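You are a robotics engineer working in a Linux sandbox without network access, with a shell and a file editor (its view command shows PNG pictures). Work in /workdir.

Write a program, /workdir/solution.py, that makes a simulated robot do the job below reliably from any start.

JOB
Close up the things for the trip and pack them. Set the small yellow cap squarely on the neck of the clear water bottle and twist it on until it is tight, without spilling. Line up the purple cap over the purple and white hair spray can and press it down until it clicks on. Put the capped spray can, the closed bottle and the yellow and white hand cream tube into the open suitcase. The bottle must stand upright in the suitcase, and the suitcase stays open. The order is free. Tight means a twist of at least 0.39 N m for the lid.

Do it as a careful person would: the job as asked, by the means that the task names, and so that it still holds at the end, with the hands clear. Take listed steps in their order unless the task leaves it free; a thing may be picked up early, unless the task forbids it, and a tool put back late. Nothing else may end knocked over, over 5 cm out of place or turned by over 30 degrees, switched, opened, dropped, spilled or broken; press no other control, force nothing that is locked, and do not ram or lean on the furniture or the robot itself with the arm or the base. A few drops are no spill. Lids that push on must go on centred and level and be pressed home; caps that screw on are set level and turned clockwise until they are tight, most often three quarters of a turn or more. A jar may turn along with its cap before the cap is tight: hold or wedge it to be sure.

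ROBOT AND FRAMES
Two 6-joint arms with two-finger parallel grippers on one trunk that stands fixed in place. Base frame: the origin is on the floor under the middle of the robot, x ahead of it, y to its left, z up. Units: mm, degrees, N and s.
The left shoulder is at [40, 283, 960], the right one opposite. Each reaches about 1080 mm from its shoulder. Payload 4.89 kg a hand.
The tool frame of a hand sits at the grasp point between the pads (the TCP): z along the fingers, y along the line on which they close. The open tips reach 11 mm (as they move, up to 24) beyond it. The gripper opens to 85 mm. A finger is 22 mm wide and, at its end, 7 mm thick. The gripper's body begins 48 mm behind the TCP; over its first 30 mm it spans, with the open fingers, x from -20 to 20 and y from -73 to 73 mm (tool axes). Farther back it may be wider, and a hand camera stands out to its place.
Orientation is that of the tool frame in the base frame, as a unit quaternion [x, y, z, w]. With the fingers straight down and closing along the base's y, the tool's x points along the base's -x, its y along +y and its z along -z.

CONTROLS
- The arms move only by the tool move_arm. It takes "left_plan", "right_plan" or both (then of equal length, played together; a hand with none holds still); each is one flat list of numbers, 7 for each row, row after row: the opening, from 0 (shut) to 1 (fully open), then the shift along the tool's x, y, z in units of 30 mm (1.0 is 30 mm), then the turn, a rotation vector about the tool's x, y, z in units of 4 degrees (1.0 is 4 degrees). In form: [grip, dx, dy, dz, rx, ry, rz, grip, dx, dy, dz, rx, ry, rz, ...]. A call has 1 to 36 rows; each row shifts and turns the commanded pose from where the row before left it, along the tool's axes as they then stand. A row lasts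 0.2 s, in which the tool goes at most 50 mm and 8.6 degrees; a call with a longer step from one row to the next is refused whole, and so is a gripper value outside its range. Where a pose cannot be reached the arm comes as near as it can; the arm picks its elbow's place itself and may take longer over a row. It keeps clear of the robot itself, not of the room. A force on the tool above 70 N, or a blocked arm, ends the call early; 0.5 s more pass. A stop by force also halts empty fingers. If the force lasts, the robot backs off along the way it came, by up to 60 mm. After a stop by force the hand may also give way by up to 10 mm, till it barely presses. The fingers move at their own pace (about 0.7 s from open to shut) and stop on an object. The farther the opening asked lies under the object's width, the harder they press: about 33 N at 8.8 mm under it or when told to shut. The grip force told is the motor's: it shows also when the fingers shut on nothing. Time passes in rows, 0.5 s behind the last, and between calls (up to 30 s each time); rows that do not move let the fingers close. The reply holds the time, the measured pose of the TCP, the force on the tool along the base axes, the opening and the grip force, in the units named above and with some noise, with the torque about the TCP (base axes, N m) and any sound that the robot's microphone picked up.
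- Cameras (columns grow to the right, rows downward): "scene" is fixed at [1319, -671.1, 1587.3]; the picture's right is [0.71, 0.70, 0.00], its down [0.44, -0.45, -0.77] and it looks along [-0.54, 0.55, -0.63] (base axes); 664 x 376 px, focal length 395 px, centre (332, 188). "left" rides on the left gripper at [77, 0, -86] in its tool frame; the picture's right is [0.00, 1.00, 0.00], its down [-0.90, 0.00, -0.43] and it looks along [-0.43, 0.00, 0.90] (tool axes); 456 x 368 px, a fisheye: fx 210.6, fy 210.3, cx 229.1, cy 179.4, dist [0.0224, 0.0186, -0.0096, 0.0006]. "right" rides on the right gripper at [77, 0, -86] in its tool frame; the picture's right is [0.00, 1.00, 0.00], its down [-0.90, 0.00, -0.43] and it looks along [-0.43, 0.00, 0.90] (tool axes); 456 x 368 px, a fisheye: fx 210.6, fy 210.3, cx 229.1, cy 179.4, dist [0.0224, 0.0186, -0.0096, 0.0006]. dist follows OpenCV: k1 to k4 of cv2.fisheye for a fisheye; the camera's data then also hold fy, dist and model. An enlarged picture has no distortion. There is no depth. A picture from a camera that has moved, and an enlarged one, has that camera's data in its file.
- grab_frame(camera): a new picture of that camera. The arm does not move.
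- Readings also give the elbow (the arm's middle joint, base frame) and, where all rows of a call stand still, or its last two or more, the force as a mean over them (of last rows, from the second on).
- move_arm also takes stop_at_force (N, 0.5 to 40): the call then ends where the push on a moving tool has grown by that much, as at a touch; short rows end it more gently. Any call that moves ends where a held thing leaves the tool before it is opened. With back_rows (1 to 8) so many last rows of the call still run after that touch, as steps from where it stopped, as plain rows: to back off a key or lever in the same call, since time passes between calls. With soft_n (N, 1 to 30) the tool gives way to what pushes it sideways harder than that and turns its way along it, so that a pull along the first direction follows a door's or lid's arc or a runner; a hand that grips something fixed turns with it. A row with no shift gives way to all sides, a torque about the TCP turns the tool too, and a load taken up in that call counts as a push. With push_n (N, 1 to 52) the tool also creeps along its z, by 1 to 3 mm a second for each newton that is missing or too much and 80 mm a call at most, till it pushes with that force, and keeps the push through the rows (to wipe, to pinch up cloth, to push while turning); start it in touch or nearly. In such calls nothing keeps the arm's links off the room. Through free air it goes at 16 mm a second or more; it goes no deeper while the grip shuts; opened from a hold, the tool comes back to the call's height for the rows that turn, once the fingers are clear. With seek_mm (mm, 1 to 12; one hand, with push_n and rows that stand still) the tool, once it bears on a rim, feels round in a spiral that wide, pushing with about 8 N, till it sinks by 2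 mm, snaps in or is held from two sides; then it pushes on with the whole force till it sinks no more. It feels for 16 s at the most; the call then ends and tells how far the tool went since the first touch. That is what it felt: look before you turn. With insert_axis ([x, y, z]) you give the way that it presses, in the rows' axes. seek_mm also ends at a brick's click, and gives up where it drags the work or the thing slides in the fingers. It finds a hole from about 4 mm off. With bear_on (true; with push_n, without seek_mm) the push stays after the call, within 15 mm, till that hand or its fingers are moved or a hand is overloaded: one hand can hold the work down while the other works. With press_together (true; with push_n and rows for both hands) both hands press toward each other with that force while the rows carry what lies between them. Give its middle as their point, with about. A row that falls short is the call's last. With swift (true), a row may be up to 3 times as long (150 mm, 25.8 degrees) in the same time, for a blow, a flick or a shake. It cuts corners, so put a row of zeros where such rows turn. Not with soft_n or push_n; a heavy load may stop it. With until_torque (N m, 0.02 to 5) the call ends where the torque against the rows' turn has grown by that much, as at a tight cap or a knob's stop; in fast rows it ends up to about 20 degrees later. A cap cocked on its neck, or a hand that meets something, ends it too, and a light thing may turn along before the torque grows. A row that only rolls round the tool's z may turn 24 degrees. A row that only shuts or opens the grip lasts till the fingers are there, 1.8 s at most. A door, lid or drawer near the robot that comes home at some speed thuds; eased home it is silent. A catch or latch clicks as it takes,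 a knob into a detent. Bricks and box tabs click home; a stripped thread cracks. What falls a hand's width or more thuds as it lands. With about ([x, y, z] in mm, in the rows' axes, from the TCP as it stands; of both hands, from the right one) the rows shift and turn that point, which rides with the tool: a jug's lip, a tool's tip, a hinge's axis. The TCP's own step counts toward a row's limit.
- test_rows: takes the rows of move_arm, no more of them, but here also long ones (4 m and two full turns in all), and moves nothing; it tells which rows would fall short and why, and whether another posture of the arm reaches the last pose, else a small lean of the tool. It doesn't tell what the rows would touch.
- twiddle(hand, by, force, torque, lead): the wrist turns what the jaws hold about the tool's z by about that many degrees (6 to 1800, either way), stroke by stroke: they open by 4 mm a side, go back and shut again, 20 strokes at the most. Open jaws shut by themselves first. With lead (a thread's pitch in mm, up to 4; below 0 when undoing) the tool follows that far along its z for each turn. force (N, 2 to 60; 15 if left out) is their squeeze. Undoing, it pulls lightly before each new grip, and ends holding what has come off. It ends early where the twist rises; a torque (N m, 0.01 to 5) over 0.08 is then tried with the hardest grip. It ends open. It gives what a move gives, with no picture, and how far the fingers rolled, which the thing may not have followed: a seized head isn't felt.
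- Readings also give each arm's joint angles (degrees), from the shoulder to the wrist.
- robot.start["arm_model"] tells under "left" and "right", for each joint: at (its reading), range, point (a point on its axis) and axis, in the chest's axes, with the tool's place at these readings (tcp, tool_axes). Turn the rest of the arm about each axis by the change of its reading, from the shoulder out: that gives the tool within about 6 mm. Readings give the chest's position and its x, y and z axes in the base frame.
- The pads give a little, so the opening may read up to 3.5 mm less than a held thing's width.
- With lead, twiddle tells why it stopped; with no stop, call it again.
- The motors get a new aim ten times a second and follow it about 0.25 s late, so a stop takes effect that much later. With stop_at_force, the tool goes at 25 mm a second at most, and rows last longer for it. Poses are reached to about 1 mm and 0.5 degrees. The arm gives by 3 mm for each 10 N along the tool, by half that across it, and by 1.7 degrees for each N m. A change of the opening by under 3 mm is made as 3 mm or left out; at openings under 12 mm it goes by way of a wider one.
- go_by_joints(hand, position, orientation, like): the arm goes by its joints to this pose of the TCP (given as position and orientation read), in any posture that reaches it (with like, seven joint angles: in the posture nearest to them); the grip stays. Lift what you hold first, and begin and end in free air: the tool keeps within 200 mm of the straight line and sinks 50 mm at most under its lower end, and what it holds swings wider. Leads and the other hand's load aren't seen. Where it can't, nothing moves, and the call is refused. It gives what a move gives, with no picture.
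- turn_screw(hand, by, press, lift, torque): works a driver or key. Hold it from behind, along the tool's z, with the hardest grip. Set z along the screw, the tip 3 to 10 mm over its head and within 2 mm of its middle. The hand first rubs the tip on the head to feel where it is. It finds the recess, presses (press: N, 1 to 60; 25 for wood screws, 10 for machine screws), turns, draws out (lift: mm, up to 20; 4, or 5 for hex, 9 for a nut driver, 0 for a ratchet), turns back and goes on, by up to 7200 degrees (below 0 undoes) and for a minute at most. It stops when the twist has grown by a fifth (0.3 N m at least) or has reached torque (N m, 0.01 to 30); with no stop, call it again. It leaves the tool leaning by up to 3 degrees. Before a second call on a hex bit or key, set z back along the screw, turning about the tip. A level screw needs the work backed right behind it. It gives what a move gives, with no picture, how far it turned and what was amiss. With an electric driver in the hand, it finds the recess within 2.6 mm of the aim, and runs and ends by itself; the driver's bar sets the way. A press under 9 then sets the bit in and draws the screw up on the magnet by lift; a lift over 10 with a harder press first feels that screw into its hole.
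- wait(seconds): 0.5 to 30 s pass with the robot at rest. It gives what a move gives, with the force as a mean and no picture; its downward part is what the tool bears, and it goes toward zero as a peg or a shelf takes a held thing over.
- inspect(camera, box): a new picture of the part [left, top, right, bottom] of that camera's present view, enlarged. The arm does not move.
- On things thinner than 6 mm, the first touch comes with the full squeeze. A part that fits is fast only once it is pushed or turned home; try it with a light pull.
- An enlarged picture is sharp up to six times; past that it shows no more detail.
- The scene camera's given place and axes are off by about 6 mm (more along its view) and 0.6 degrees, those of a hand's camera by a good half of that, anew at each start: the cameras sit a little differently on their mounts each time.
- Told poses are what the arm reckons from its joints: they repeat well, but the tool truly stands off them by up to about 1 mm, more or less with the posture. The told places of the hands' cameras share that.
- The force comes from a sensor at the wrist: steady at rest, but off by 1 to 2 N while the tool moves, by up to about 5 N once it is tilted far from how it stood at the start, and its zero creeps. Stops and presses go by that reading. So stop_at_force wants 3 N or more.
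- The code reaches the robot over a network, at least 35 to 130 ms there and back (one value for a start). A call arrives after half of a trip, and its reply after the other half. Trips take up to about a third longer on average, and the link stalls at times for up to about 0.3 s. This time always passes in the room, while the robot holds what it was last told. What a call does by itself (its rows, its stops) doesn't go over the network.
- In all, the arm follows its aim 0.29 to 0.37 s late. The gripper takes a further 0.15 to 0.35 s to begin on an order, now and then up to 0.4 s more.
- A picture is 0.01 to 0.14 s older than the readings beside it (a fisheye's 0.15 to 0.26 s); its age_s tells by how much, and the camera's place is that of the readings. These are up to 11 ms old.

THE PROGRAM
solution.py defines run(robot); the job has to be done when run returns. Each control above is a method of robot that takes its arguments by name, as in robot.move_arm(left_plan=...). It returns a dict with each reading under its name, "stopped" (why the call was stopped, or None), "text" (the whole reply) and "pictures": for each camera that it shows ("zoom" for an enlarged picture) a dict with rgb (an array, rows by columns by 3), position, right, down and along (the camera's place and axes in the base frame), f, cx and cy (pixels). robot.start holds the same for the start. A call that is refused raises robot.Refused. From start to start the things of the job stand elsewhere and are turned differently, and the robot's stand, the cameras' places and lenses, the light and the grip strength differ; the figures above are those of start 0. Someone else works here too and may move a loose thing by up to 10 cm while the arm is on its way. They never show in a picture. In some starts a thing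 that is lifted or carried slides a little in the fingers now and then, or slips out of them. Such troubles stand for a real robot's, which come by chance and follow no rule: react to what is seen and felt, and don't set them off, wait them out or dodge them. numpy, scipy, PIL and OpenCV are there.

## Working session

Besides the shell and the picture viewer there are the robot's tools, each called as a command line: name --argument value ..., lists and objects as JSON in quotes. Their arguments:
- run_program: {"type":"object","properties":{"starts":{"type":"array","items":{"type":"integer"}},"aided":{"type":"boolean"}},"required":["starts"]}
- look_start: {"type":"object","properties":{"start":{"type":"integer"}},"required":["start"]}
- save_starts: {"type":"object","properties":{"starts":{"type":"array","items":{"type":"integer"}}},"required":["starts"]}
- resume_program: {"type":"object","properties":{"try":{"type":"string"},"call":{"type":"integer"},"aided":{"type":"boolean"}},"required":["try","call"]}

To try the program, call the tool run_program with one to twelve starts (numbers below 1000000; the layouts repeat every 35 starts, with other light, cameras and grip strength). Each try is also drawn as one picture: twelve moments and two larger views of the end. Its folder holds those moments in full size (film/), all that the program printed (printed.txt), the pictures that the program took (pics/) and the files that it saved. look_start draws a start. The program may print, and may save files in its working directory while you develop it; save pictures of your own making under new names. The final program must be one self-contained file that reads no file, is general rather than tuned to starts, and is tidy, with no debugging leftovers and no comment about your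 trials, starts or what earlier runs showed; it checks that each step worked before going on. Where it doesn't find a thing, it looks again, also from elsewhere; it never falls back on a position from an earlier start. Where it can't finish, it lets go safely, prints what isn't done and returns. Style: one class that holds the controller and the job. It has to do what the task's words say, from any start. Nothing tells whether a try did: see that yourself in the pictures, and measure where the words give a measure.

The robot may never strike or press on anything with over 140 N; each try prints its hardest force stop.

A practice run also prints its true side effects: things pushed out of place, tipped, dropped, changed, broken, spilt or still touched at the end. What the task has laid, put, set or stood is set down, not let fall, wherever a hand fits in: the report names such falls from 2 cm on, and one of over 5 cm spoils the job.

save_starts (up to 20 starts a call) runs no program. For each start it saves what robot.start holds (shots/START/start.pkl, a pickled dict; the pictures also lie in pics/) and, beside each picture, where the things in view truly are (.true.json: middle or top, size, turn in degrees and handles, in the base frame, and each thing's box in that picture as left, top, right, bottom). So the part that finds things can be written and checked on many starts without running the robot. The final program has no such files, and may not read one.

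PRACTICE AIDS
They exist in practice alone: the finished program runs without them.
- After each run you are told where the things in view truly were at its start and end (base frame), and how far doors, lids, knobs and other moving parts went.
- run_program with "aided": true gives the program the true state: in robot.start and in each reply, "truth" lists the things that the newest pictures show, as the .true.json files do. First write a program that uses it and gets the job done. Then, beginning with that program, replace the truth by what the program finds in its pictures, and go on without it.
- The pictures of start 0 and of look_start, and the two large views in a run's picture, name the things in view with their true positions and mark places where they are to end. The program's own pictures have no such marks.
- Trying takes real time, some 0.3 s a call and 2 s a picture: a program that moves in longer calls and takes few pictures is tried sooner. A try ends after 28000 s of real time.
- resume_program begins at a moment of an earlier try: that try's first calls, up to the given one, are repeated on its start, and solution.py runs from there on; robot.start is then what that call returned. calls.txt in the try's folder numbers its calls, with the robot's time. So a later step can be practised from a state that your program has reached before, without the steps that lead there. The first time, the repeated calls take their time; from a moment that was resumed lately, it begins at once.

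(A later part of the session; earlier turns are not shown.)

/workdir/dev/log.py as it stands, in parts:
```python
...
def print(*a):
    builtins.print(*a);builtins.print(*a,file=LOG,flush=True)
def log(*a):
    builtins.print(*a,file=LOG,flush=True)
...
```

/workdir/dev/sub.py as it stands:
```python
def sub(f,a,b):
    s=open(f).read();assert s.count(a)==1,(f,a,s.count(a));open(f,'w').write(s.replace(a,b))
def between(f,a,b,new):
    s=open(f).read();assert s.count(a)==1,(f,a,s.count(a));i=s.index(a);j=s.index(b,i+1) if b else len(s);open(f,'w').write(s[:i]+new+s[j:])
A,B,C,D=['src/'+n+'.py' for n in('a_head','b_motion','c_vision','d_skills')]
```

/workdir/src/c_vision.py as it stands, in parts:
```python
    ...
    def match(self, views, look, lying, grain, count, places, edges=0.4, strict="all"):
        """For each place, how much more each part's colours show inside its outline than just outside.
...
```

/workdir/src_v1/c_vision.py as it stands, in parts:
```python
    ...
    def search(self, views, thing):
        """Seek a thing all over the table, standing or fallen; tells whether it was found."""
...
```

run_program --starts '[5,7,8,9,10,11,12,13]' --aided true

```text
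start 5: the program ran to its end; ended at 401 s after 198 calls; force stops 0; side effects: none; picture: runs/022_start5/film.png
truly, at the start (base frame, mm): water bottle middle [732.0, -49.0, 886.0], turned 107.0 degrees; hair spray can middle [712.0, 114.0, 857.0], turned -82.0 degrees; weekend case top [1100.0, -200.0, 786.0], turned 0.0 degrees; hand cream tube middle [681.0, 323.0, 850.0], turned -156.0 degrees; hair spray button middle [712.0, 114.0, 931.0], slid to -0.0 (shut 0.0, open 3.0); lid middle [740.0, -230.0, 786.0], turned 0.0 degrees
truly, at the end (base frame, mm): water bottle middle [1021.0, -347.0, 892.0], turned 83.0 degrees; hair spray can middle [1011.0, -237.0, 863.0], turned -117.0 degrees; weekend case top [1100.0, -200.0, 786.0], turned 0.0 degrees; hand cream tube middle [1016.0, -123.0, 856.0], turned -172.0 degrees
truly, parts that move: hair spray button slides from 0 (shut) to 3 (open) mm: -0 at the start, -0 to -0 on the way, -0 at the end; left hasp turns from 0 (shut) to 100 (open) degrees: 100 at the start, 100 to 100 on the way, 100 at the end; right hasp turns from 0 (shut) to 100 (open) degrees: 100 at the start, 100 to 100 on the way, 100 at the end; right table drawer slides from 0 (shut) to 340 (open) mm: -0 at the start, -0 to -0 on the way, -0 at the end; middle table drawer slides from 0 (shut) to 340 (open) mm: 0 at the start, 0 to 0 on the way, 0 at the end; iron heat dial turns from 0 (shut) to 270 (open) degrees: 0 at the start, 0 to 0 on the way, 0 at the end; case lid turns from 0 (shut) to 102 (open) degrees: 102 at the start, 102 to 102 on the way, 102 at the end; water mister trigger turns from 0 (shut) to 20 (open) degrees: -0 at the start, -0 to -0 on the way, -0 at the end
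next: pack the tube
next: move the bottle to a better place
next: put the cap on the can
next: pack the can
next: screw the lid on the bottle
the lid is tight with a twist of 0.55 N m
next: pack the bottle
the job is done

start 7: the program ran to its end; ended at 366 s after 182 calls; force stops 0; side effects: none; picture: runs/022_start7/film.png
truly, at the start (base frame, mm): water bottle middle [650.0, -138.0, 886.0], turned -123.0 degrees; hair spray can middle [838.0, 205.0, 857.0], turned 48.0 degrees; weekend case top [1038.0, -189.0, 786.0], turned 4.0 degrees; hand cream tube middle [666.0, 296.0, 850.0], turned 7.0 degrees; hair spray button middle [838.0, 205.0, 931.0], slid to -0.0 (shut 0.0, open 3.0); lid middle [690.0, -230.0, 786.0], turned 0.0 degrees; right hasp middle [843.0, -362.0, 873.0], turned to 100.0 degrees (shut 0.0, open 100.0); wash bag middle [750.0, -480.0, 822.0]; left hasp middle [822.0, -43.0, 873.0], turned to 100.0 degrees (shut 0.0, open 100.0)
truly, at the end (base frame, mm): water bottle middle [1017.0, -338.0, 892.0], turned -137.0 degrees; hair spray can middle [1030.0, -191.0, 863.0], turned 95.0 degrees; weekend case top [1038.0, -189.0, 786.0], turned 4.0 degrees; hand cream tube middle [994.0, -78.0, 856.0], turned 53.0 degrees
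truly, parts that move: hair spray button slides from 0 (shut) to 3 (open) mm: -0 at the start, -0 to -0 on the way, -0 at the end; right hasp turns from 0 (shut) to 100 (open) degrees: 100 at the start, 100 to 100 on the way, 100 at the end; left hasp turns from 0 (shut) to 100 (open) degrees: 100 at the start, 100 to 100 on the way, 100 at the end; right table drawer slides from 0 (shut) to 340 (open) mm: -0 at the start, -0 to -0 on the way, -0 at the end; middle table drawer slides from 0 (shut) to 340 (open) mm: 0 at the start, 0 to 0 on the way, 0 at the end; iron heat dial turns from 0 (shut) to 270 (open) degrees: 0 at the start, 0 to 0 on the way, 0 at the end; case lid turns from 0 (shut) to 102 (open) degrees: 102 at the start, 102 to 102 on the way, 102 at the end; water mister trigger turns from 0 (shut) to 20 (open) degrees: -0 at the start, -0 to -0 on the way, -0 at the end
next: pack the tube
next: put the cap on the can
next: pack the can
next: screw the lid on the bottle
the lid is tight with a twist of 0.59 N m
next: pack the bottle
the job is done

start 8: the program ran to its end; ended at 444 s after 234 calls; force stops 0; side effects: none; picture: runs/022_start8/film.png
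truly, at the start (base frame, mm): water bottle middle [809.0, -286.0, 886.0], turned 72.0 degrees; hair spray can middle [683.0, -80.0, 857.0], turned 40.0 degrees; weekend case top [1100.0, -250.0, 786.0], turned 0.0 degrees; hand cream tube middle [781.0, 441.0, 850.0], turned -98.0 degrees; hair spray button middle [683.0, -80.0, 931.0], slid to -0.0 (shut 0.0, open 3.0); lid middle [740.0, -280.0, 786.0], turned 0.0 degrees; right hasp middle [894.0, -410.0, 873.0], turned to 100.0 degrees (shut 0.0, open 100.0); wash bag middle [800.0, -530.0, 822.0]
truly, at the end (base frame, mm): water bottle middle [1016.0, -212.0, 892.0], turned 68.0 degrees; hair spray can middle [1010.0, -324.0, 863.0], turned 40.0 degrees; weekend case top [1100.0, -250.0, 786.0], turned 0.0 degrees; hand cream tube middle [1016.0, -398.0, 856.0], turned 16.0 degrees
truly, parts that move: hair spray button slides from 0 (shut) to 3 (open) mm: -0 at the start, -0 to -0 on the way, -0 at the end; right hasp turns from 0 (shut) to 100 (open) degrees: 100 at the start, 100 to 100 on the way, 100 at the end; left hasp turns from 0 (shut) to 100 (open) degrees: 100 at the start, 100 to 100 on the way, 100 at the end; right table drawer slides from 0 (shut) to 340 (open) mm: -0 at the start, -0 to -0 on the way, -0 at the end; water mister trigger turns from 0 (shut) to 20 (open) degrees: -0 at the start, -0 to -0 on the way, -0 at the end; case lid turns from 0 (shut) to 102 (open) degrees: 102 at the start, 102 to 102 on the way, 102 at the end; middle table drawer slides from 0 (shut) to 340 (open) mm: 0 at the start, 0 to 0 on the way, 0 at the end; desk fan speed dial turns from 0 (shut) to 120 (open) degrees: 0 at the start, 0 to 0 on the way, 0 at the end
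next: put the cap on the can
next: pack the can
next: move the tube to a better place
next: move the tube to a better place
next: pack the tube
next: move the bottle to a better place
next: screw the lid on the bottle
the lid is tight with a twist of 0.55 N m
next: pack the bottle
the job is done

start 9: the program ran to its end; ended at 429 s after 222 calls; force stops 0; side effects: none; picture: runs/022_start9/film.png
truly, at the start (base frame, mm): water bottle middle [748.0, -209.0, 886.0], turned 12.0 degrees; hair spray can middle [949.0, 142.0, 857.0], turned 126.0 degrees; weekend case top [1100.0, -250.0, 786.0], turned 0.0 degrees; hand cream tube middle [782.0, 184.0, 850.0], turned -159.0 degrees
truly, at the end (base frame, mm): water bottle middle [1071.0, -402.0, 892.0], turned 2.0 degrees; hair spray can middle [1011.0, -216.0, 863.0], turned 138.0 degrees; weekend case top [1100.0, -250.0, 786.0], turned 0.0 degrees; hand cream tube middle [1016.0, -331.0, 856.0], turned 177.0 degrees
truly, parts that move: hair spray button slides from 0 (shut) to 3 (open) mm: -0 at the start, -0 to -0 on the way, -0 at the end; left hasp turns from 0 (shut) to 100 (open) degrees: 100 at the start, 100 to 100 on the way, 100 at the end; right hasp turns from 0 (shut) to 100 (open) degrees: 100 at the start, 100 to 100 on the way, 100 at the end; iron heat dial turns from 0 (shut) to 270 (open) degrees: 0 at the start, 0 to 0 on the way, 0 at the end; water mister trigger turns from 0 (shut) to 20 (open) degrees: -0 at the start, -0 to -0 on the way, -0 at the end; case lid turns from 0 (shut) to 102 (open) degrees: 102 at the start, 102 to 102 on the way, 102 at the end; right table drawer slides from 0 (shut) to 340 (open) mm: -0 at the start, -0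 to -0 on the way, -0 at the end; desk fan vanes turns from 0 (shut) to 180 (open) degrees: 0 at the start, 0 to 0 on the way, 0 at the end
next: pack the tube
next: move the can to a better place
next: put the cap on the can
next: pack the can
next: move the lid to a better place
next: screw the lid on the bottle
the lid is tight with a twist of 0.60 N m
next: pack the bottle
the job is done

start 10: the program ran to its end; ended at 351 s after 177 calls; force stops 0; side effects: none; picture: runs/022_start10/film.png
truly, at the start (base frame, mm): water bottle middle [700.0, -160.0, 886.0], turned 157.0 degrees; hair spray can middle [793.0, 238.0, 857.0], turned -28.0 degrees; weekend case top [1050.0, -250.0, 786.0], turned 0.0 degrees; hand cream tube middle [855.0, 144.0, 850.0], turned 79.0 degrees; hair spray button middle [793.0, 238.0, 931.0], slid to -0.0 (shut 0.0, open 3.0); lid middle [710.0, -20.0, 801.0], turned 0.0 degrees
truly, at the end (base frame, mm): water bottle middle [969.0, -396.0, 892.0], turned 144.0 degrees; hair spray can middle [1069.0, -283.0, 863.0], turned -64.0 degrees; weekend case top [1050.0, -250.0, 786.0], turned 0.0 degrees; hand cream tube middle [990.0, -169.0, 856.0], turned 55.0 degrees
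truly, parts that move: hair spray button slides from 0 (shut) to 3 (open) mm: -0 at the start, -0 to -0 on the way, -0 at the end; left hasp turns from 0 (shut) to 100 (open) degrees: 100 at the start, 100 to 100 on the way, 100 at the end; right hasp turns from 0 (shut) to 100 (open) degrees: 100 at the start, 100 to 100 on the way, 100 at the end; iron heat dial turns from 0 (shut) to 270 (open) degrees: 0 at the start, 0 to 0 on the way, 0 at the end; case lid turns from 0 (shut) to 102 (open) degrees: 102 at the start, 102 to 102 on the way, 102 at the end; middle table drawer slides from 0 (shut) to 340 (open) mm: 0 at the start, 0 to 0 on the way, 0 at the end; right table drawer slides from 0 (shut) to 340 (open) mm: -0 at the start, -0 to -0 on the way, -0 at the end; water mister trigger turns from 0 (shut) to 20 (open) degrees: -0 at the start, -0 to -0 on the way, -0 at the end
next: pack the tube
next: put the cap on the can
next: pack the can
next: screw the lid on the bottle
the lid is tight with a twist of 0.58 N m
next: pack the bottle
the job is done

start 11: the program ran to its end; ended at 362 s after 181 calls; force stops 0; side effects: none; picture: runs/022_start11/film.png
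truly, at the start (base frame, mm): water bottle middle [717.0, -368.0, 886.0], turned -30.0 degrees; hair spray can middle [854.0, 124.0, 857.0], turned 108.0 degrees; weekend case top [1000.0, -250.0, 786.0], turned 0.0 degrees; hand cream tube middle [771.0, 235.0, 850.0], turned -1.0 degrees; lid middle [640.0, -280.0, 786.0], turned 0.0 degrees; right hasp middle [794.0, -410.0, 873.0], turned to 100.0 degrees (shut 0.0, open 100.0); left hasp middle [794.0, -90.0, 873.0], turned to 100.0 degrees (shut 0.0, open 100.0)
truly, at the end (base frame, mm): water bottle middle [997.0, -402.0, 892.0], turned -26.0 degrees; hair spray can middle [1020.0, -249.0, 863.0], turned 143.0 degrees; weekend case top [1000.0, -250.0, 786.0], turned 0.0 degrees; hand cream tube middle [968.0, -132.0, 856.0], turned 64.0 degrees; wash bag middle [700.0, -530.0, 822.0]; right hasp middle [794.0, -410.0, 873.0], turned to 100.0 degrees (shut 0.0, open 100.0)
truly, parts that move: right hasp turns from 0 (shut) to 100 (open) degrees: 100 at the start, 100 to 100 on the way, 100 at the end; left hasp turns from 0 (shut) to 100 (open) degrees: 100 at the start, 100 to 100 on the way, 100 at the end; hair spray button slides from 0 (shut) to 3 (open) mm: -0 at the start, -0 to -0 on the way, -0 at the end; iron heat dial turns from 0 (shut) to 270 (open) degrees: 0 at the start, 0 to 0 on the way, 0 at the end; case lid turns from 0 (shut) to 102 (open) degrees: 102 at the start, 102 to 102 on the way, 102 at the end; right table drawer slides from 0 (shut) to 340 (open) mm: -0 at the start, -0 to -0 on the way, -0 at the end; water mister trigger turns from 0 (shut) to 20 (open) degrees: -0 at the start, -0 to -0 on the way, -0 at the end; desk fan vanes turns from 0 (shut) to 180 (open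) degrees: 0 at the start, 0 to 0 on the way, 0 at the end
next: pack the tube
next: put the cap on the can
next: pack the can
next: screw the lid on the bottle
the lid is tight with a twist of 0.55 N m
next: pack the bottle
the job is done

start 12: the program ran to its end; ended at 849 s after 422 calls; force stops 0; side effects: none; picture: runs/022_start12/film.png
truly, at the start (base frame, mm): water bottle middle [719.0, -260.0, 886.0], turned -90.0 degrees; hair spray can middle [763.0, 331.0, 857.0], turned -178.0 degrees; weekend case top [1000.0, -200.0, 786.0], turned 0.0 degrees; hand cream tube middle [693.0, 249.0, 850.0], turned -4.0 degrees; hair spray button middle [763.0, 331.0, 931.0], slid to -0.0 (shut 0.0, open 3.0); lid middle [660.0, 30.0, 801.0], turned 0.0 degrees; lid middle [640.0, -230.0, 786.0], turned 0.0 degrees; right hasp middle [794.0, -360.0, 873.0], turned to 100.0 degrees (shut 0.0, open 100.0)
truly, at the end (base frame, mm): water bottle middle [1023.0, -350.0, 892.0], turned -78.0 degrees; hair spray can middle [966.0, -202.0, 863.0], turned -154.0 degrees; weekend case top [1000.0, -200.0, 786.0], turned 0.0 degrees; hand cream tube middle [1024.0, -45.0, 856.0], turned -149.0 degrees; wash bag middle [700.0, -480.0, 822.0]; right hasp middle [794.0, -360.0, 873.0], turned to 100.0 degrees (shut 0.0, open 100.0)
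truly, parts that move: hair spray button slides from 0 (shut) to 3 (open) mm: -0 at the start, -0 to -0 on the way, -0 at the end; right hasp turns from 0 (shut) to 100 (open) degrees: 100 at the start, 100 to 100 on the way, 100 at the end; left hasp turns from 0 (shut) to 100 (open) degrees: 100 at the start, 100 to 100 on the way, 100 at the end; right table drawer slides from 0 (shut) to 340 (open) mm: -0 at the start, -0 to -0 on the way, -0 at the end; middle table drawer slides from 0 (shut) to 340 (open) mm: 0 at the start, 0 to 0 on the way, 0 at the end; iron heat dial turns from 0 (shut) to 270 (open) degrees: 0 at the start, 0 to 0 on the way, 0 at the end; case lid turns from 0 (shut) to 102 (open) degrees: 102 at the start, 102 to 102 on the way, 102 at the end; water mister trigger turns from 0 (shut) to 20 (open) degrees: -0 at the start, -0 to -0 on the way, -0 at the end
next: pack the tube
could not pack the tube: the right arm stopped: stopped in row 7 (right hand): the held thing left the tool; the commanded pose is now the measured one
next: put the cap on the can
next: pack the can
next: pack the tube
could not pack the tube: the right arm stopped: stopped in row 7 (right hand): the held thing left the tool; the commanded pose is now the measured one
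next: move the lid to a better place
next: screw the lid on the bottle
the lid is tight with a twist of 0.57 N m
next: pack the bottle
next: move the tube to a better place
could not move the tube to a better place: the left arm stopped: stopped in row 11 (left hand): the held thing left the tool; the commanded pose is now the measured one
next: move the tube to a better place
could not move the tube to a better place: the left arm stopped: stopped in row 23 (left hand): the held thing left the tool; the commanded pose is now the measured one
trouble in clearing the left hand: the left arm fell short
next: move the tube to a better place
next: pack the tube
could not pack the tube: the right arm stopped: stopped in row 5 (right hand): the held thing left the tool; the commanded pose is now the measured one
next: pack the tube
the job is done

start 13: the program ran to its end; ended at 435 s after 223 calls; force stops 0; side effects: none; picture: runs/022_start13/film.png
truly, at the start (base frame, mm): water bottle middle [660.0, -198.0, 886.0], turned 82.0 degrees; hair spray can middle [818.0, 207.0, 857.0], turned -67.0 degrees; weekend case top [1050.0, -250.0, 786.0], turned 0.0 degrees; hand cream tube middle [820.0, 55.0, 850.0], turned -1.0 degrees; hair spray button middle [818.0, 207.0, 931.0], slid to -0.0 (shut 0.0, open 3.0); lid middle [690.0, -280.0, 786.0], turned 0.0 degrees
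truly, at the end (base frame, mm): water bottle middle [975.0, -400.0, 892.0], turned 57.0 degrees; hair spray can middle [996.0, -250.0, 863.0], turned -20.0 degrees; hand cream tube middle [1049.0, -324.0, 856.0], turned 49.0 degrees
truly, parts that move: hair spray button slides from 0 (shut) to 3 (open) mm: -0 at the start, -0 to -0 on the way, -0 at the end; left hasp turns from 0 (shut) to 100 (open) degrees: 100 at the start, 100 to 100 on the way, 100 at the end; right hasp turns from 0 (shut) to 100 (open) degrees: 100 at the start, 100 to 100 on the way, 100 at the end; iron heat dial turns from 0 (shut) to 270 (open) degrees: 0 at the start, 0 to 0 on the way, 0 at the end; right table drawer slides from 0 (shut) to 340 (open) mm: -0 at the start, -0 to -0 on the way, -0 at the end; middle table drawer slides from 0 (shut) to 340 (open) mm: 0 at the start, 0 to 0 on the way, 0 at the end; case lid turns from 0 (shut) to 102 (open) degrees: 102 at the start, 102 to 102 on the way, 102 at the end; water mister trigger turns from 0 (shut) to 20 (open) degrees: -0 at the start, -0 to -0 on the way, -0 at the end
next: pack the tube
could not pack the tube: the right arm stopped: stopped in row 7 (right hand): the held thing left the tool; the commanded pose is now the measured one
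next: put the cap on the can
next: pack the can
next: pack the tube
next: move the lid to a better place
next: screw the lid on the bottle
the lid is tight with a twist of 0.58 N m
next: pack the bottle
the job is done
```

```bash
cd /workdir
grep -n -B9 -A4 "left the tool" runs/022_start12/log.txt | grep -v -E "inspect|grab_frame|could not" | cut -c1-190 | head -90; grep -n -B9 -A4 "left the tool" runs/022_start13/log.txt | grep -v -E "inspect|grab_frame|could not" | cut -c1-190 | head -20
```

```text
54-  find tube v1 s=0.43 at [692. 251. 850.] yaw 23 moved 3.4 err=[-1.2  1.9] tilt=0 yaw=-4.0
55-    #32 86.5 r n=5  p=[621.4, 252.7, 953.6] F=[-1.3, 1.5, 1.3] Tz=-0.15 w=56.4 g=0.1 q7=43.0 
57-  find tube v1 s=0.51 at [693. 250. 850.] yaw -8 moved 1.6 err=[-0.3  0.5] tilt=0 yaw=-4.0
58-  find tube v2 s=0.44 at [692. 250. 850.] yaw -2 moved 0.3 err=[-0.6  0.7] tilt=0 yaw=-4.0
59-    #34 89.7 r n=8  p=[685.5, 250.7, 902.9] F=[-1.1, 1.1, 1.1] Tz=-0.12 w=56.4 g=0.1 q7=37.4 
60-    #35 91.4 r n=1  p=[685.5, 250.2, 902.4] F=[-1.1, 1.2, 1.0] Tz=-0.13 w=15.8 g=30.5 q7=37.4 
61-    #36 93.6 r n=7  p=[684.8, 250.4, 932.1] F=[-1.0, 1.6, -0.7] Tz=-0.19 w=15.8 g=30.3 q7=37.4 
62-      TRUTH tube [693.0, 250.0, 880.0] yaw -4.0 tilt 0
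63:    #37 95.6 r n=31  p=[745.6, 170.7, 998.6] F=[-0.4, 1.3, 0.4] Tz=-0.16 w=0.0 g=21.7 q7=23.2 ['stopped in row 7 (right hand): the held thing left the tool']
64-      TRUTH tube [723.0, 209.0, 850.0] yaw 0.0 tilt 0
66-    #38 97.4 r n=1  p=[745.6, 170.5, 998.4] F=[-0.7, 1.0, 0.6] Tz=-0.12 w=56.4 g=0.0 q7=23.2 
67-    #39 99.3 r n=6  p=[684.7, 164.8, 1050.2] F=[-0.5, 1.3, 0.0] Tz=-0.16 w=56.4 g=0.0 q7=25.1 
68-    #40 103.3 r n=16  p=[490.4, -400.3, 1198.1] F=[-0.2, 0.4, -0.2] Tz=-0.03 w=56.4 g=0.0 q7=-46.8 
--
196-  find tube v1 s=0.40 at [722. 211. 850.] yaw 8 moved 3.4 err=[-0.7  2. ] tilt=0 yaw=0.0
197-    #123 255.7 r n=5  p=[651.2, 209.8, 953.9] F=[-1.3, 2.0, 1.0] Tz=-0.2 w=56.8 g=0.0 q7=35.1 
199-  find tube v1 s=0.53 at [724. 209. 850.] yaw -4 moved 2.6 err=[1.1 0.1] tilt=0 yaw=0.0
200-  find tube v2 s=0.42 at [724. 209. 850.] yaw 2 moved 0.1 err=[0.9 0.1] tilt=0 yaw=0.0
201-    #125 258.9 r n=8  p=[715.9, 207.9, 902.3] F=[-1.0, 1.6, 0.8] Tz=-0.17 w=56.8 g=0.2 q7=28.9 
202-    #126 260.8 r n=1  p=[715.9, 207.9, 902.4] F=[-0.9, 1.8, 0.9] Tz=-0.18 w=16.5 g=29.6 q7=28.8 
203-    #127 262.9 r n=7  p=[716.4, 209.5, 932.1] F=[-0.9, 1.1, -0.3] Tz=-0.14 w=16.5 g=30.1 q7=28.9 
204-      TRUTH tube [724.0, 210.0, 880.0] yaw -1.0 tilt 0
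205:    #128 265.5 r n=36  p=[742.2, 108.4, 990.4] F=[-1.0, 0.8, 0.8] Tz=-0.12 w=0.0 g=24.3 q7=19.9 ['stopped in row 7 (right hand): the held thing left the tool']
206-      TRUTH tube [799.0, 232.0, 801.0] yaw -42.0 tilt 88
208-    #129 267.0 r n=1  p=[742.3, 108.0, 990.7] F=[-0.7, 1.0, 1.0] Tz=-0.13 w=56.4 g=0.0 q7=20.0 
209-      TRUTH tube [795.0, 237.0, 800.0] yaw -46.0 tilt 89
210-    #130 268.9 r n=6  p=[681.1, 101.8, 1041.3] F=[-0.8, 2.0, 0.4] Tz=-0.24 w=56.4 g=0.1 q7=22.0 
211-    #131 272.9 r n=16  p=[489.8, -398.8, 1202.4] F=[-0.4, 0.7, 0.3] Tz=-0.06 w=56.4 g=0.0 q7=-46.8 
--
390-  find tube v1 LYING s=0.64 at [798. 238. 801.] yaw 44 moved 3.1 err=[3.  1.3] tilt=89 yaw=-46.0
391-  find tube v2 LYING s=0.59 at [797. 238. 801.] yaw 44 moved 0.9 err=[2.3 0.9] tilt=89 yaw=-46.0
392-    #253 507.4 l n=8  p=[794.3, 234.7, 812.1] F=[3.9, -1.3, 0.0] Tz=-0.22 w=71.9 g=0.1 q7=-141.5 
393-    #254 509.3 l n=1  p=[794.2, 234.8, 812.0] F=[3.7, -1.3, 0.2] Tz=-0.19 w=48.8 g=30.2 q7=-141.5 
394-    #255 511.5 l n=7  p=[793.7, 234.9, 841.6] F=[3.6, -0.8, -1.3] Tz=-0.22 w=48.8 g=29.4 q7=-142.3 
395-      TRUTH tube [795.0, 236.0, 830.0] yaw -46.0 tilt 89
396-    #256 519.5 l n=36  p=[764.2, 200.5, 875.3] F=[6.6, -2.9, -1.4] Tz=-0.85 w=48.5 g=27.8 q7=30.2 
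397-      TRUTH tube [757.0, 190.0, 877.0] yaw 130.0 tilt 1
398-    #257 520.6 l n=2  p=[764.8, 200.6, 876.3] F=[7.2, -3.1, -0.5] Tz=-0.95 w=48.5 g=27.9 q7=32.2 
399:    #258 523.1 l n=23 {'stop_at_force': 4.0} p=[764.9, 201.3, 856.7] F=[6.6, -3.1, 0.4] Tz=-0.89 w=28.4 g=13.8 q7=32.1 ['stopped in row 11 (left hand): the held thing left the tool']
400-      TRUTH tube [754.0, 175.0, 850.0] yaw 81.0 tilt 1
402-    #259 525.2 l n=7  p=[765.2, 201.0, 881.7] F=[7.2, -3.5, -1.1] Tz=-0.97 w=28.1 g=29.7 q7=32.1 
403-      TRUTH tube [754.0, 175.0, 875.0] yaw 80.0 tilt 1
404-    #260 533.4 l n=36  p=[787.4, 231.7, 843.3] F=[-6.5, -4.1, 3.2] Tz=0.26 w=28.1 g=29.6 q7=-136.0 
405-      TRUTH tube [781.0, 229.0, 814.0] yaw -49.0 tilt 87
--
427-  find tube v1 LYING s=0.54 at [795. 227. 801.] yaw 55 moved 5.7 err=[2.3 0.2] tilt=92 yaw=-32.0
428-    #275 555.5 l n=5  p=[805.8, 252.7, 881.9] F=[3.5, -0.7, -0.1] Tz=-0.19 w=72.9 g=0.0 q7=-130.8 
430-  find tube v1 LYING s=0.54 at [796. 228. 801.] yaw 56 moved 1.6 err=[2.6 0.9] tilt=92 yaw=-32.0
431-  find tube v2 LYING s=0.52 at [796. 227. 801.] yaw 55 moved 1.0 err=[2.5 0.2] tilt=92 yaw=-32.0
432-    #277 559.1 l n=8  p=[793.8, 223.9, 811.4] F=[2.9, -1.0, 0.4] Tz=-0.18 w=72.9 g=0.0 q7=-130.4 
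433-    #278 561.3 l n=1  p=[793.8, 224.0, 811.5] F=[3.3, -1.1, 0.4] Tz=-0.21 w=45.2 g=29.8 q7=-130.4 
434-    #279 563.4 l n=7  p=[792.6, 223.3, 841.9] F=[3.2, -1.3, -1.2] Tz=-0.22 w=45.2 g=29.6 q7=-130.4 
435-      TRUTH tube [794.0, 225.0, 829.0] yaw -32.0 tilt 91
436:    #280 568.7 l n=34  p=[772.9, 190.3, 864.4] F=[4.1, -0.3, -0.5] Tz=-0.08 w=0.0 g=24.1 q7=11.4 ['stopped in row 23 (left hand): the held thing left the tool']
437-      TRUTH tube [715.0, 209.0, 794.0] yaw 85.0 tilt 97
439-    #281 570.5 l n=1  p=[772.8, 190.1, 864.6] F=[4.3, -0.6, -0.6] Tz=-0.1 w=71.9 g=0.0 q7=11.4 
440-    #282 572.2 l n=6  p=[793.6, 193.9, 898.6] F=[3.9, -0.4, -0.3] Tz=-0.08 w=71.9 g=0.2 q7=11.5 ['left hand out of reach, approached as far as the arm can: row 4 (row 4: joint 3 at its e
441-    #283 573.1 l n=3 {'stop_at_force': 15} p=[793.8, 194.8, 901.3] F=[4.0, -0.3, 0.0] Tz=-0.08 w=71.9 g=0.0 q7=11.4 ['left hand out of reach, approached as far as the arm can: row 1 (row
442-trouble in clearing the left hand: the left arm fell short
--
527-  find tube v1 s=0.49 at [791. 188. 850.] yaw 101 moved 3.5 err=[ 0.  -0.6] tilt=0 yaw=-149.0
528-    #347 707.0 r n=5  p=[761.5, 123.6, 953.9] F=[1.1, -2.1, -2.9] Tz=0.23 w=56.1 g=0.0 q7=-35.5 
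530-  find tube v1 s=0.56 at [791. 189. 850.] yaw 31 moved 0.6 err=[ 0.5 -0.3] tilt=0 yaw=-149.0
531-  find tube v2 s=0.54 at [791. 189. 850.] yaw 31 moved 0.2 err=[ 0.3 -0.4] tilt=0 yaw=-149.0
532-    #349 712.6 r n=15  p=[784.6, 186.7, 901.4] F=[-0.3, 0.4, -0.2] Tz=-0.05 w=56.1 g=0.1 q7=12.4 
533-    #350 714.4 r n=1  p=[784.6, 186.6, 901.3] F=[-0.2, 0.2, 0.2] Tz=-0.03 w=16.8 g=30.1 q7=12.4 
534-    #351 716.5 r n=7  p=[783.7, 185.9, 932.1] F=[-0.4, 0.6, -1.5] Tz=-0.08 w=16.8 g=29.5 q7=11.9 
535-      TRUTH tube [792.0, 188.0, 881.0] yaw -156.0 tilt 0
536:    #352 718.3 r n=27  p=[818.0, 152.0, 985.2] F=[0.0, 0.1, -0.9] Tz=-0.03 w=0.0 g=23.2 q7=5.2 ['stopped in row 5 (right hand): the held thing left the tool']
537-      TRUTH tube [795.0, 184.0, 850.0] yaw -154.0 tilt 0
539-    #353 720.0 r n=1  p=[818.2, 151.6, 985.3] F=[0.0, 0.6, -0.9] Tz=-0.07 w=56.1 g=0.0 q7=5.2 
540-    #354 721.9 r n=6  p=[761.3, 129.3, 1036.3] F=[0.3, 0.8, -0.3] Tz=-0.08 w=56.1 g=0.0 q7=5.9 
541-    #355 726.1 r n=17  p=[489.4, -400.6, 1198.8] F=[0.4, 0.7, -0.2] Tz=-0.03 w=56.1 g=0.0 q7=-47.2 
54-  find tube v1 s=0.48 at [822.  57. 850.] yaw 0 moved 3.9 err=[2.2 1.8] tilt=0 yaw=-1.0
55-    #32 87.0 r n=5  p=[752.1, 74.6, 954.2] F=[2.7, 0.1, 0.0] Tz=-0.12 w=56.3 g=0.1 q7=39.5 
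57-  find tube v1 s=0.53 at [821.  55. 850.] yaw 17 moved 2.2 err=[ 1.4 -0.3] tilt=0 yaw=-1.0
58-  find tube v2 s=0.45 at [822.  55. 850.] yaw 4 moved 0.3 err=[ 1.7 -0.4] tilt=0 yaw=-1.0
59-    #34 90.2 r n=8  p=[814.2, 55.6, 901.9] F=[1.8, 0.1, -0.7] Tz=-0.09 w=56.3 g=0.1 q7=29.4 
60-    #35 92.0 r n=1  p=[814.3, 55.6, 901.9] F=[2.2, 0.3, -0.5] Tz=-0.11 w=16.7 g=33.9 q7=29.4 
61-    #36 94.1 r n=7  p=[814.6, 55.6, 932.6] F=[2.4, -0.4, -2.6] Tz=-0.05 w=16.7 g=33.4 q7=29.4 
62-      TRUTH tube [820.0, 54.0, 881.0] yaw -1.0 tilt 0
63:    #37 96.2 r n=30  p=[822.6, 52.2, 989.1] F=[2.7, 0.0, -0.8] Tz=-0.08 w=0.0 g=26.8 q7=28.0 ['stopped in row 7 (right hand): the held thing left the tool']
64-      TRUTH tube [820.0, 54.0, 850.0] yaw -2.0 tilt 0
66-    #38 98.0 r n=1  p=[822.8, 52.1, 989.5] F=[2.4, 0.0, -1.2] Tz=-0.09 w=56.3 g=0.1 q7=27.9 
67-    #39 99.9 r n=6  p=[762.1, 61.4, 1039.9] F=[2.4, -0.2, -1.3] Tz=-0.07 w=56.3 g=0.1 q7=30.7 
68-    #40 104.1 r n=16  p=[489.1, -398.7, 1201.3] F=[1.0, 0.1, -0.8] Tz=0.0 w=56.3 g=0.1 q7=-46.5 
```

View /workdir/runs/022_start12/film.png

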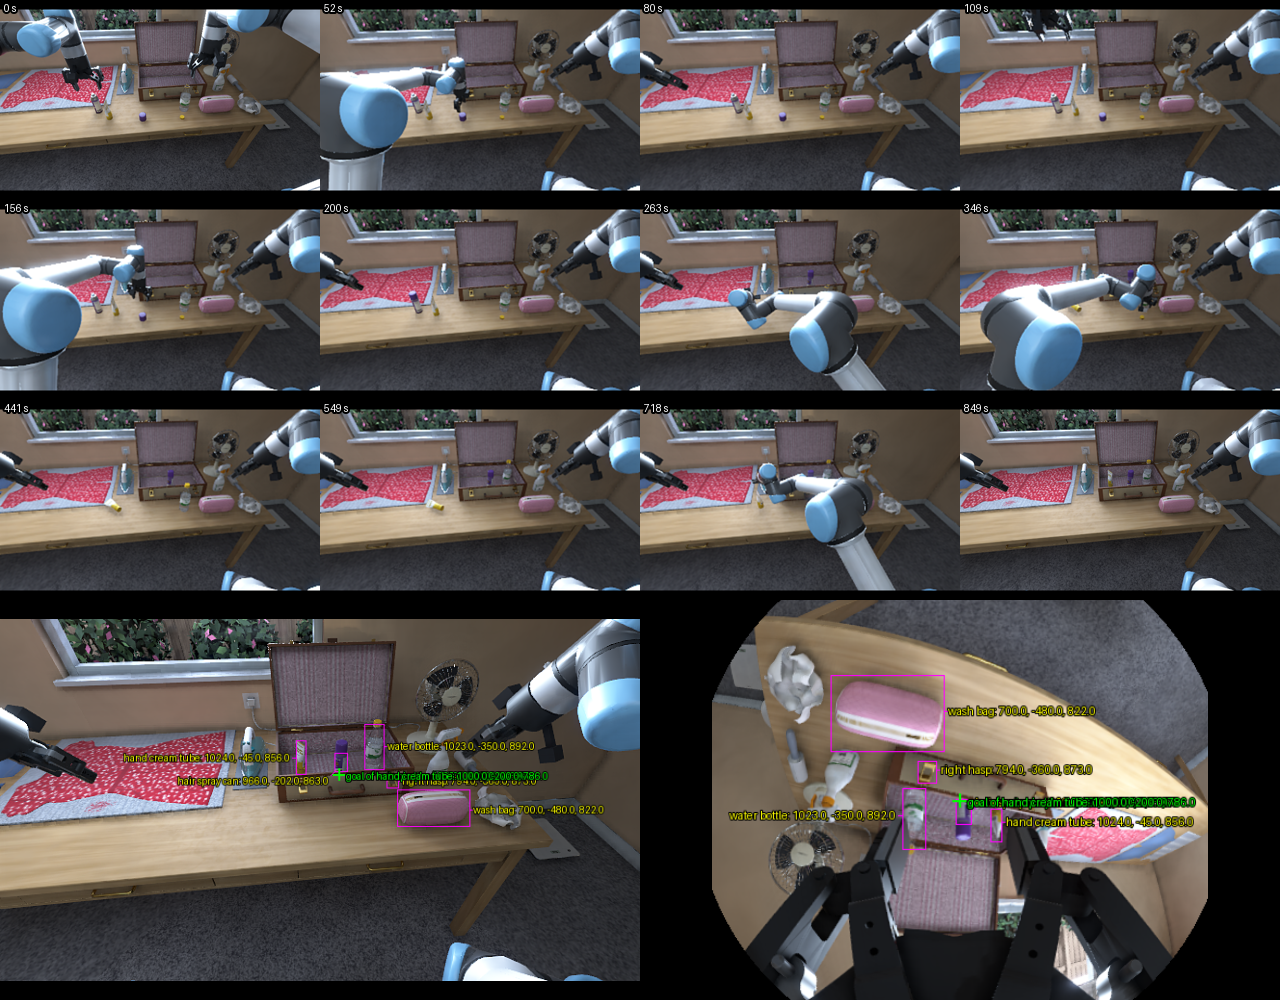

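```bash
cd /workdir; for f in runs/*/log.txt; do grep -H -B6 "left the tool'" $f | awk -v f=$f '/TRUTH/{t=$3} /left the tool/{match($0,/row [0-9]+/); r=substr($0,RSTART,RLENGTH); match($0,/p=\[[^]]*\]/); print f, t, r, substr($0,RSTART,RLENGTH), prevw} /w=/{match($0,/w=[0-9.]+ g=[0-9.]+/); prevw=substr($0,RSTART,RLENGTH)}'; done; echo; ls -d runs/01[1-9]_* runs/02*_* | wc -l; grep -l "left the tool" runs/*/printed.txt | head -20
```

```text
runs/022_start12/log.txt tube row 7 p=[745.6, 170.7, 998.6] w=15.8 g=30.3
runs/022_start12/log.txt tube row 7 p=[742.2, 108.4, 990.4] w=16.5 g=30.1
runs/022_start12/log.txt tube row 11 p=[764.9, 201.3, 856.7] w=48.5 g=27.9
runs/022_start12/log.txt tube row 23 p=[772.9, 190.3, 864.4] w=45.2 g=29.6
runs/022_start12/log.txt tube row 5 p=[818.0, 152.0, 985.2] w=16.8 g=29.5
runs/022_start13/log.txt tube row 7 p=[822.6, 52.2, 989.1] w=16.7 g=33.4

59
runs/011_start0/printed.txt
runs/011_start5/printed.txt
runs/011_start6/printed.txt
runs/012_start0/printed.txt
runs/012_start2/printed.txt
runs/012_start3/printed.txt
runs/012_start6/printed.txt
runs/014_start12/printed.txt
runs/014_start8/printed.txt
runs/022_start12/printed.txt
runs/022_start13/printed.txt
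```

```bash
cd /workdir; for f in $(grep -l "left the tool" runs/*/printed.txt | head -9); do echo == $f; grep -B3 "left the tool" $f | grep -v inspect | cut -c1-200 | head -12; done; echo; grep -h -E "w=1[4-9]\.[0-9] g=[23]" runs/015*/log.txt runs/021*/log.txt runs/022*/log.txt | awk '{for(i=1;i<=NF;i++) if($i~/^w=/) printf "%s ",$i} END{print ""}' | cut -c1-1500
```

```text
== runs/011_start0/printed.txt
    #91 140.1 r n=28 {'push_n': 10, 'until_torque': 0.25} p=[699.8, -122.3, 1004.8] F=[1.7, -2.3, 2.6] Tz=-0.31 w=29.2 g=32.0 q7=-68.9 ['stopped in row 3 (right hand): the torque grew by the amount as
      TRUTH lid [702.0, -106.0, 991.0] yaw -81.0 tilt 4
    #92 141.1 r n=28 {'push_n': 10, 'until_torque': 0.25} p=[699.2, -121.3, 1005.0] F=[0.8, -2.1, 1.7] Tz=-0.31 w=27.5 g=32.9 q7=-66.3 ['stopped in row 2 (right hand): the torque grew by the amount as
    #93 143.1 r n=28 {'push_n': 10, 'until_torque': 0.25} p=[697.6, -120.6, 1002.3] F=[-0.4, 0.1, 0.8] Tz=-0.01 w=0.0 g=26.6 q7=-38.8 ['stopped in row 5 (right hand): the held thing left the tool; the
== runs/011_start5/printed.txt
      TRUTH lid [695.0, -90.0, 991.0] yaw -80.0 tilt 5
    #263 503.9 r n=28 {'push_n': 10, 'until_torque': 0.25} p=[693.4, -107.4, 1008.8] F=[0.5, -3.1, 2.4] Tz=-0.07 w=23.5 g=28.0 q7=-71.1 ['stopped in row 3 (right hand): the torque grew by the amount a
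      TRUTH lid [695.0, -87.0, 991.0] yaw -81.0 tilt 6
    #264 505.2 r n=28 {'push_n': 10, 'until_torque': 0.25} p=[692.9, -107.3, 1006.3] F=[-1.2, -0.9, 1.1] Tz=0.01 w=0.0 g=17.8 q7=-60.0 ['stopped in row 4 (right hand): the held thing left the tool; th
      TRUTH lid [700.0, -81.0, 991.0] yaw -82.0 tilt 8
    #265 506.3 r n=27 {'push_n': 10, 'until_torque': 0.25} p=[693.2, -107.5, 1004.1] F=[-1.4, -0.6, 1.0] Tz=0.02 w=0.0 g=15.9 q7=-54.8 ['stopped in row 3 (right hand): the held thing left the tool; th
== runs/011_start6/printed.txt
    #180 316.2 r n=27 {'push_n': 10, 'until_torque': 0.25} p=[671.9, -121.3, 1006.5] F=[-1.5, -4.3, 0.7] Tz=-0.02 w=20.7 g=10.2 q7=-54.4 ['stopped in row 3 (right hand): the torque grew by the amount 
      TRUTH bottle [678.0, -110.0, 888.0] yaw -116.0 tilt 6
      TRUTH lid [680.0, -100.0, 991.0] yaw -97.0 tilt 6
    #181 317.1 r n=26 {'push_n': 10, 'until_torque': 0.25} p=[672.8, -121.7, 1005.4] F=[-0.6, -0.2, -0.1] Tz=0.0 w=0.0 g=34.4 q7=-51.8 ['stopped in row 2 (right hand): the held thing left the tool; th
== runs/012_start0/printed.txt
    #124 215.7 r n=3 {'stop_at_force': 15} p=[715.8, -142.8, 1033.9] F=[-0.4, 0.0, -32.0] Tz=-0.45 w=31.7 g=32.9 q7=108.5 
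      TRUTH bottle [716.0, -141.0, 912.0] yaw 145.0 tilt 0
      TRUTH lid [716.0, -142.0, 1016.0] yaw -81.0 tilt 0
    #125 218.4 r n=25  p=[723.0, -162.7, 1128.3] F=[0.1, 0.2, 0.7] Tz=-0.01 w=0.0 g=25.4 q7=65.5 ['stopped in row 11 (right hand): the held thing left the tool']
      TRUTH bottle [716.0, -151.0, 960.0] yaw 170.0 tilt 7
      TRUTH lid [718.0, -163.0, 1063.0] yaw -57.0 tilt 7
    #126 223.0 r n=36 {'stop_at_force': 4.0} p=[723.8, -162.9, 1093.1] F=[0.9, -0.2, 1.4] Tz=0.0 w=0.0 g=26.1 q7=65.5 ['touch']
trouble in clearing the right hand: the right arm stopped: stopped in row 11 (right hand): the held thing left the tool; the commanded pose is now the measured one
== runs/012_start2/printed.txt
    #198 343.4 r n=3 {'stop_at_force': 15} p=[773.0, -224.9, 1032.0] F=[0.5, 0.5, -35.6] Tz=0.08 w=31.3 g=34.0 q7=107.5 
      TRUTH bottle [772.0, -223.0, 910.0] yaw -52.0 tilt 1
      TRUTH lid [773.0, -224.0, 1014.0] yaw -174.0 tilt 1
    #199 346.7 r n=36  p=[662.3, -255.3, 1100.8] F=[0.7, 1.0, 0.1] Tz=0.01 w=0.0 g=27.5 q7=104.6 ['stopped in row 7 (right hand): the held thing left the tool']
--
    #202 370.2 r n=36 {'stop_at_force': 4.0} p=[663.7, -257.2, 885.1] F=[0.5, 0.6, 0.1] Tz=0.01 w=0.0 g=27.5 q7=104.4 
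    #203 378.1 r n=36 {'stop_at_force': 4.0} p=[663.3, -257.5, 813.1] F=[0.4, 0.2, 0.2] Tz=0.01 w=0.0 g=26.9 q7=104.4 
    #204 379.9 r n=17 {'stop_at_force': 4.0} p=[663.6, -257.6, 804.6] F=[-0.3, 0.7, 0.9] Tz=0.02 w=0.0 g=26.8 q7=104.3 ['touch']
trouble in clearing the right hand: the right arm stopped: stopped in row 7 (right hand): the held thing left the tool; the commanded pose is now the measured one
== runs/012_start3/printed.txt
    #39 65.2 r n=3 {'stop_at_force': 15} p=[701.0, -104.8, 1032.4] F=[0.1, 0.2, -34.6] Tz=-0.38 w=31.5 g=31.7 q7=108.9 
      TRUTH bottle [702.0, -103.0, 911.0] yaw -128.0 tilt 1
      TRUTH lid [701.0, -104.0, 1015.0] yaw -78.0 tilt 1
    #40 69.5 r n=23  p=[755.8, -220.1, 998.0] F=[-3.5, 4.7, -2.2] Tz=-0.32 w=33.6 g=31.5 q7=41.3 ['stopped in row 18 (right hand): the held thing left the tool']
--
    #41 71.3 r n=36 {'stop_at_force': 4.0} p=[756.8, -221.3, 993.6] F=[1.7, 0.6, -0.4] Tz=-0.35 w=33.6 g=32.3 q7=41.1 ['touch']
      TRUTH bottle [728.0, -152.0, 910.0] yaw -115.0 tilt 50
      TRUTH lid [762.0, -225.0, 976.0] yaw -46.0 tilt 50
trouble in clearing the right hand: the right arm stopped: stopped in row 18 (right hand): the held thing left the tool; the commanded pose is now the measured one
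== runs/012_start6/printed.txt
    #160 278.4 r n=3 {'stop_at_force': 15} p=[766.4, -206.3, 1032.5] F=[0.1, 0.6, -35.1] Tz=-0.37 w=31.3 g=43.0 q7=107.8 
      TRUTH bottle [766.0, -205.0, 910.0] yaw -82.0 tilt 1
      TRUTH lid [766.0, -206.0, 1014.0] yaw -17.0 tilt 1
    #161 281.4 r n=22  p=[695.0, -279.2, 1109.3] F=[-0.7, -0.2, -0.6] Tz=0.0 w=0.0 g=34.8 q7=83.4 ['stopped in row 8 (right hand): the held thing left the tool']
--
    #165 309.7 r n=36 {'stop_at_force': 4.0} p=[695.8, -280.8, 857.5] F=[-0.5, -0.5, 0.4] Tz=0.0 w=0.0 g=34.5 q7=83.2 ['touch']
      TRUTH bottle [786.0, -267.0, 915.0] yaw -102.0 tilt 64
      TRUTH lid [815.0, -355.0, 960.0] yaw -2.0 tilt 64
trouble in clearing the right hand: the right arm stopped: stopped in row 8 (right hand): the held thing left the tool; the commanded pose is now the measured one
== runs/014_start12/printed.txt
    #10 15.5 r n=1  p=[684.8, 249.5, 902.0] F=[-1.0, 1.0, 1.1] Tz=-0.1 w=16.5 g=30.0 q7=39.4 ['head pan, tilt: [-6.3, 40.6]']
    #11 17.6 r n=7  p=[685.7, 249.1, 932.7] F=[-0.9, 1.6, -0.3] Tz=-0.19 w=16.5 g=30.1 q7=38.8 ['head pan, tilt: [-6.3, 40.6]']
      TRUTH tube [694.0, 248.0, 881.0] yaw -4.0 tilt 0
    #13 21.3 r n=32  p=[864.9, 80.7, 1103.2] F=[0.0, -1.4, -2.4] Tz=0.09 w=0.0 g=21.9 q7=-22.1 ['head pan, tilt: [-6.3, 40.6]', 'heard: thud', 'stopped in row 15 (right hand): the held thing left the 
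      TRUTH tube [852.0, 70.0, 850.0] yaw -28.0 tilt 1
could not pack the tube: the right arm stopped: stopped in row 15 (right hand): the held thing left the tool; the commanded pose is now the measured one
== runs/014_start8/printed.txt
    #43 66.7 r n=7  p=[676.9, -82.3, 959.4] F=[0.8, 0.9, 0.2] Tz=-0.14 w=47.7 g=31.1 q7=4.8 
      TRUTH can [684.0, -81.0, 887.0] yaw 41.0 tilt 0
      TRUTH cap [684.0, -81.0, 954.0] yaw 152.0 tilt 0
    #45 69.4 r n=31  p=[794.7, -157.7, 1027.3] F=[0.6, 0.7, 0.5] Tz=-0.09 w=0.0 g=25.9 q7=0.7 ['stopped in row 8 (right hand): the held thing left the tool']
      TRUTH can [757.0, -128.0, 857.0] yaw 41.0 tilt 1
      TRUTH cap [757.0, -129.0, 924.0] yaw 153.0 tilt 1
could not pack the can: the right arm stopped: stopped in row 8 (right hand): the held thing left the tool; the commanded pose is now the measured one

w=16.4 w=16.4 w=16.4 w=16.4 w=16.4 w=16.4 w=16.4 w=16.4 w=16.4 w=16.4 w=16.4 w=16.4 w=16.4 w=16.4 w=16.4 w=16.4 w=16.4 w=16.4 w=16.4 w=16.0 w=16.0 w=16.0 w=16.0 w=16.4 w=16.4 w=16.4 w=16.4 w=15.9 w=15.9 w=15.9 w=15.9 w=15.9 w=15.9 w=15.9 w=15.9 w=15.9 w=16.4 w=16.4 w=16.4 w=16.4 w=16.3 w=16.3 w=16.3 w=16.3 w=16.0 w=16.0 w=16.0 w=16.0 w=16.0 w=16.4 w=16.4 w=16.4 w=16.4 w=16.0 w=16.0 w=16.0 w=16.0 w=16.0 w=16.3 w=16.3 w=16.3 w=16.3 w=16.8 w=16.8 w=16.8 w=16.8 w=16.8 w=16.4 w=16.4 w=16.4 w=16.4 w=16.1 w=16.1 w=16.1 w=16.1 w=16.1 w=16.5 w=16.5 w=16.5 w=16.5 w=16.1 w=16.1 w=16.1 w=16.1 w=16.1 w=16.1 w=16.1 w=16.1 w=15.8 w=15.8 w=16.5 w=16.5 w=16.8 w=16.8 w=16.5 w=16.5 w=15.8 w=15.8 w=16.7 w=16.7 w=16.7 w=16.7 w=16.7 w=16.7 w=16.7 w=16.5 w=16.5 w=16.5 w=16.5 w=16.4 w=16.4 w=16.4 w=16.4 w=14.4 w=14.4 w=16.5 w=16.5 w=16.5 w=16.5 w=16.5 w=16.5 w=16.5 w=16.5 w=15.9 w=15.9 w=15.9 w=15.9 w=15.9 w=16.4 w=16.4 w=16.4 w=16.4 
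```

```bash
cd /workdir; cat > dev/slides.py <<'E'
import re,glob,sys
for f in sorted(glob.glob('runs/0*/log.txt')):
    if int(f[5:8])<int(sys.argv[1]):continue
    out=[];plan=None
    for l in open(f):
        m=re.match(r'  plan (\w+) ([\d.]+) (-?\d+) \[(.*?)\] \[(.*?)\]',l)
        if m: plan=(m[2],float(m[5].split()[2]))
        if plan and "'stop_at_force': 4.0" in l and 'touch' in l:
            z=float(re.search(r'p=\[[^,]*,[^,]*, ([\d.]+)',l)[1]);out.append(f'{plan[0]}:{z-plan[1]:+.1f}');plan=None
        if 'left the tool\'' in l: out.append(f'{plan and plan[0]}:OUT');plan=None
    print(f[5:-8],*out)
E
python3 dev/slides.py 15
```

```text
015_start14
015_start15
015_start16
015_start17
015_start18
015_start19
015_start20
015_start21
015_start22
015_start23
015_start24
015_start25
016_start39
016_start4
019_start0 143:+0.8 208:+0.4 116:+0.6 116:+0.4
019_start1 208:+0.4 30:+1.3 30:+1.2 30:+0.5
019_start2 116:+0.3 143:+1.2 12:+0.6 208:-0.1
019_start3 208:-0.2 116:-0.3 116:+0.0 98:-0.3 143:+16.9
020_start0
020_start1
020_start2
020_start3
020_start5
020_start6
021_start0 143:-0.1 116:+0.6 116:+0.5
021_start1 116:+0.1 108:+0.3
021_start2 116:+0.1 143:+0.8 12:+0.8
021_start3 116:+0.8 116:-0.5 98:-0.5 143:+0.0
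021_start5 116:+0.1 92:+1.4 143:+0.6
021_start6 116:-0.1 108:-1.3 92:+0.3
022_start10 116:-0.5 143:-0.3 208:-0.5
022_start11 116:+1.3 108:-0.2 208:-0.3
022_start12 116:OUT 143:+0.8 116:OUT 12:+0.8 208:+0.4 60:OUT 60:OUT 60:-1.7 116:OUT 116:+0.8
022_start13 116:OUT 108:+30.0 116:-0.8 12:+0.3 208:-0.5
022_start5 116:+0.3 92:+0.9 143:-0.1 208:+0.4
022_start7 116:-0.2 108:-0.6 208:-0.6
022_start8 143:+0.1 116:+0.3 116:-0.2 116:+1.2 92:+7.4 208:-0.5
022_start9 116:-0.7 98:-1.1 143:+0.1 12:+1.0 208:-1.3
```

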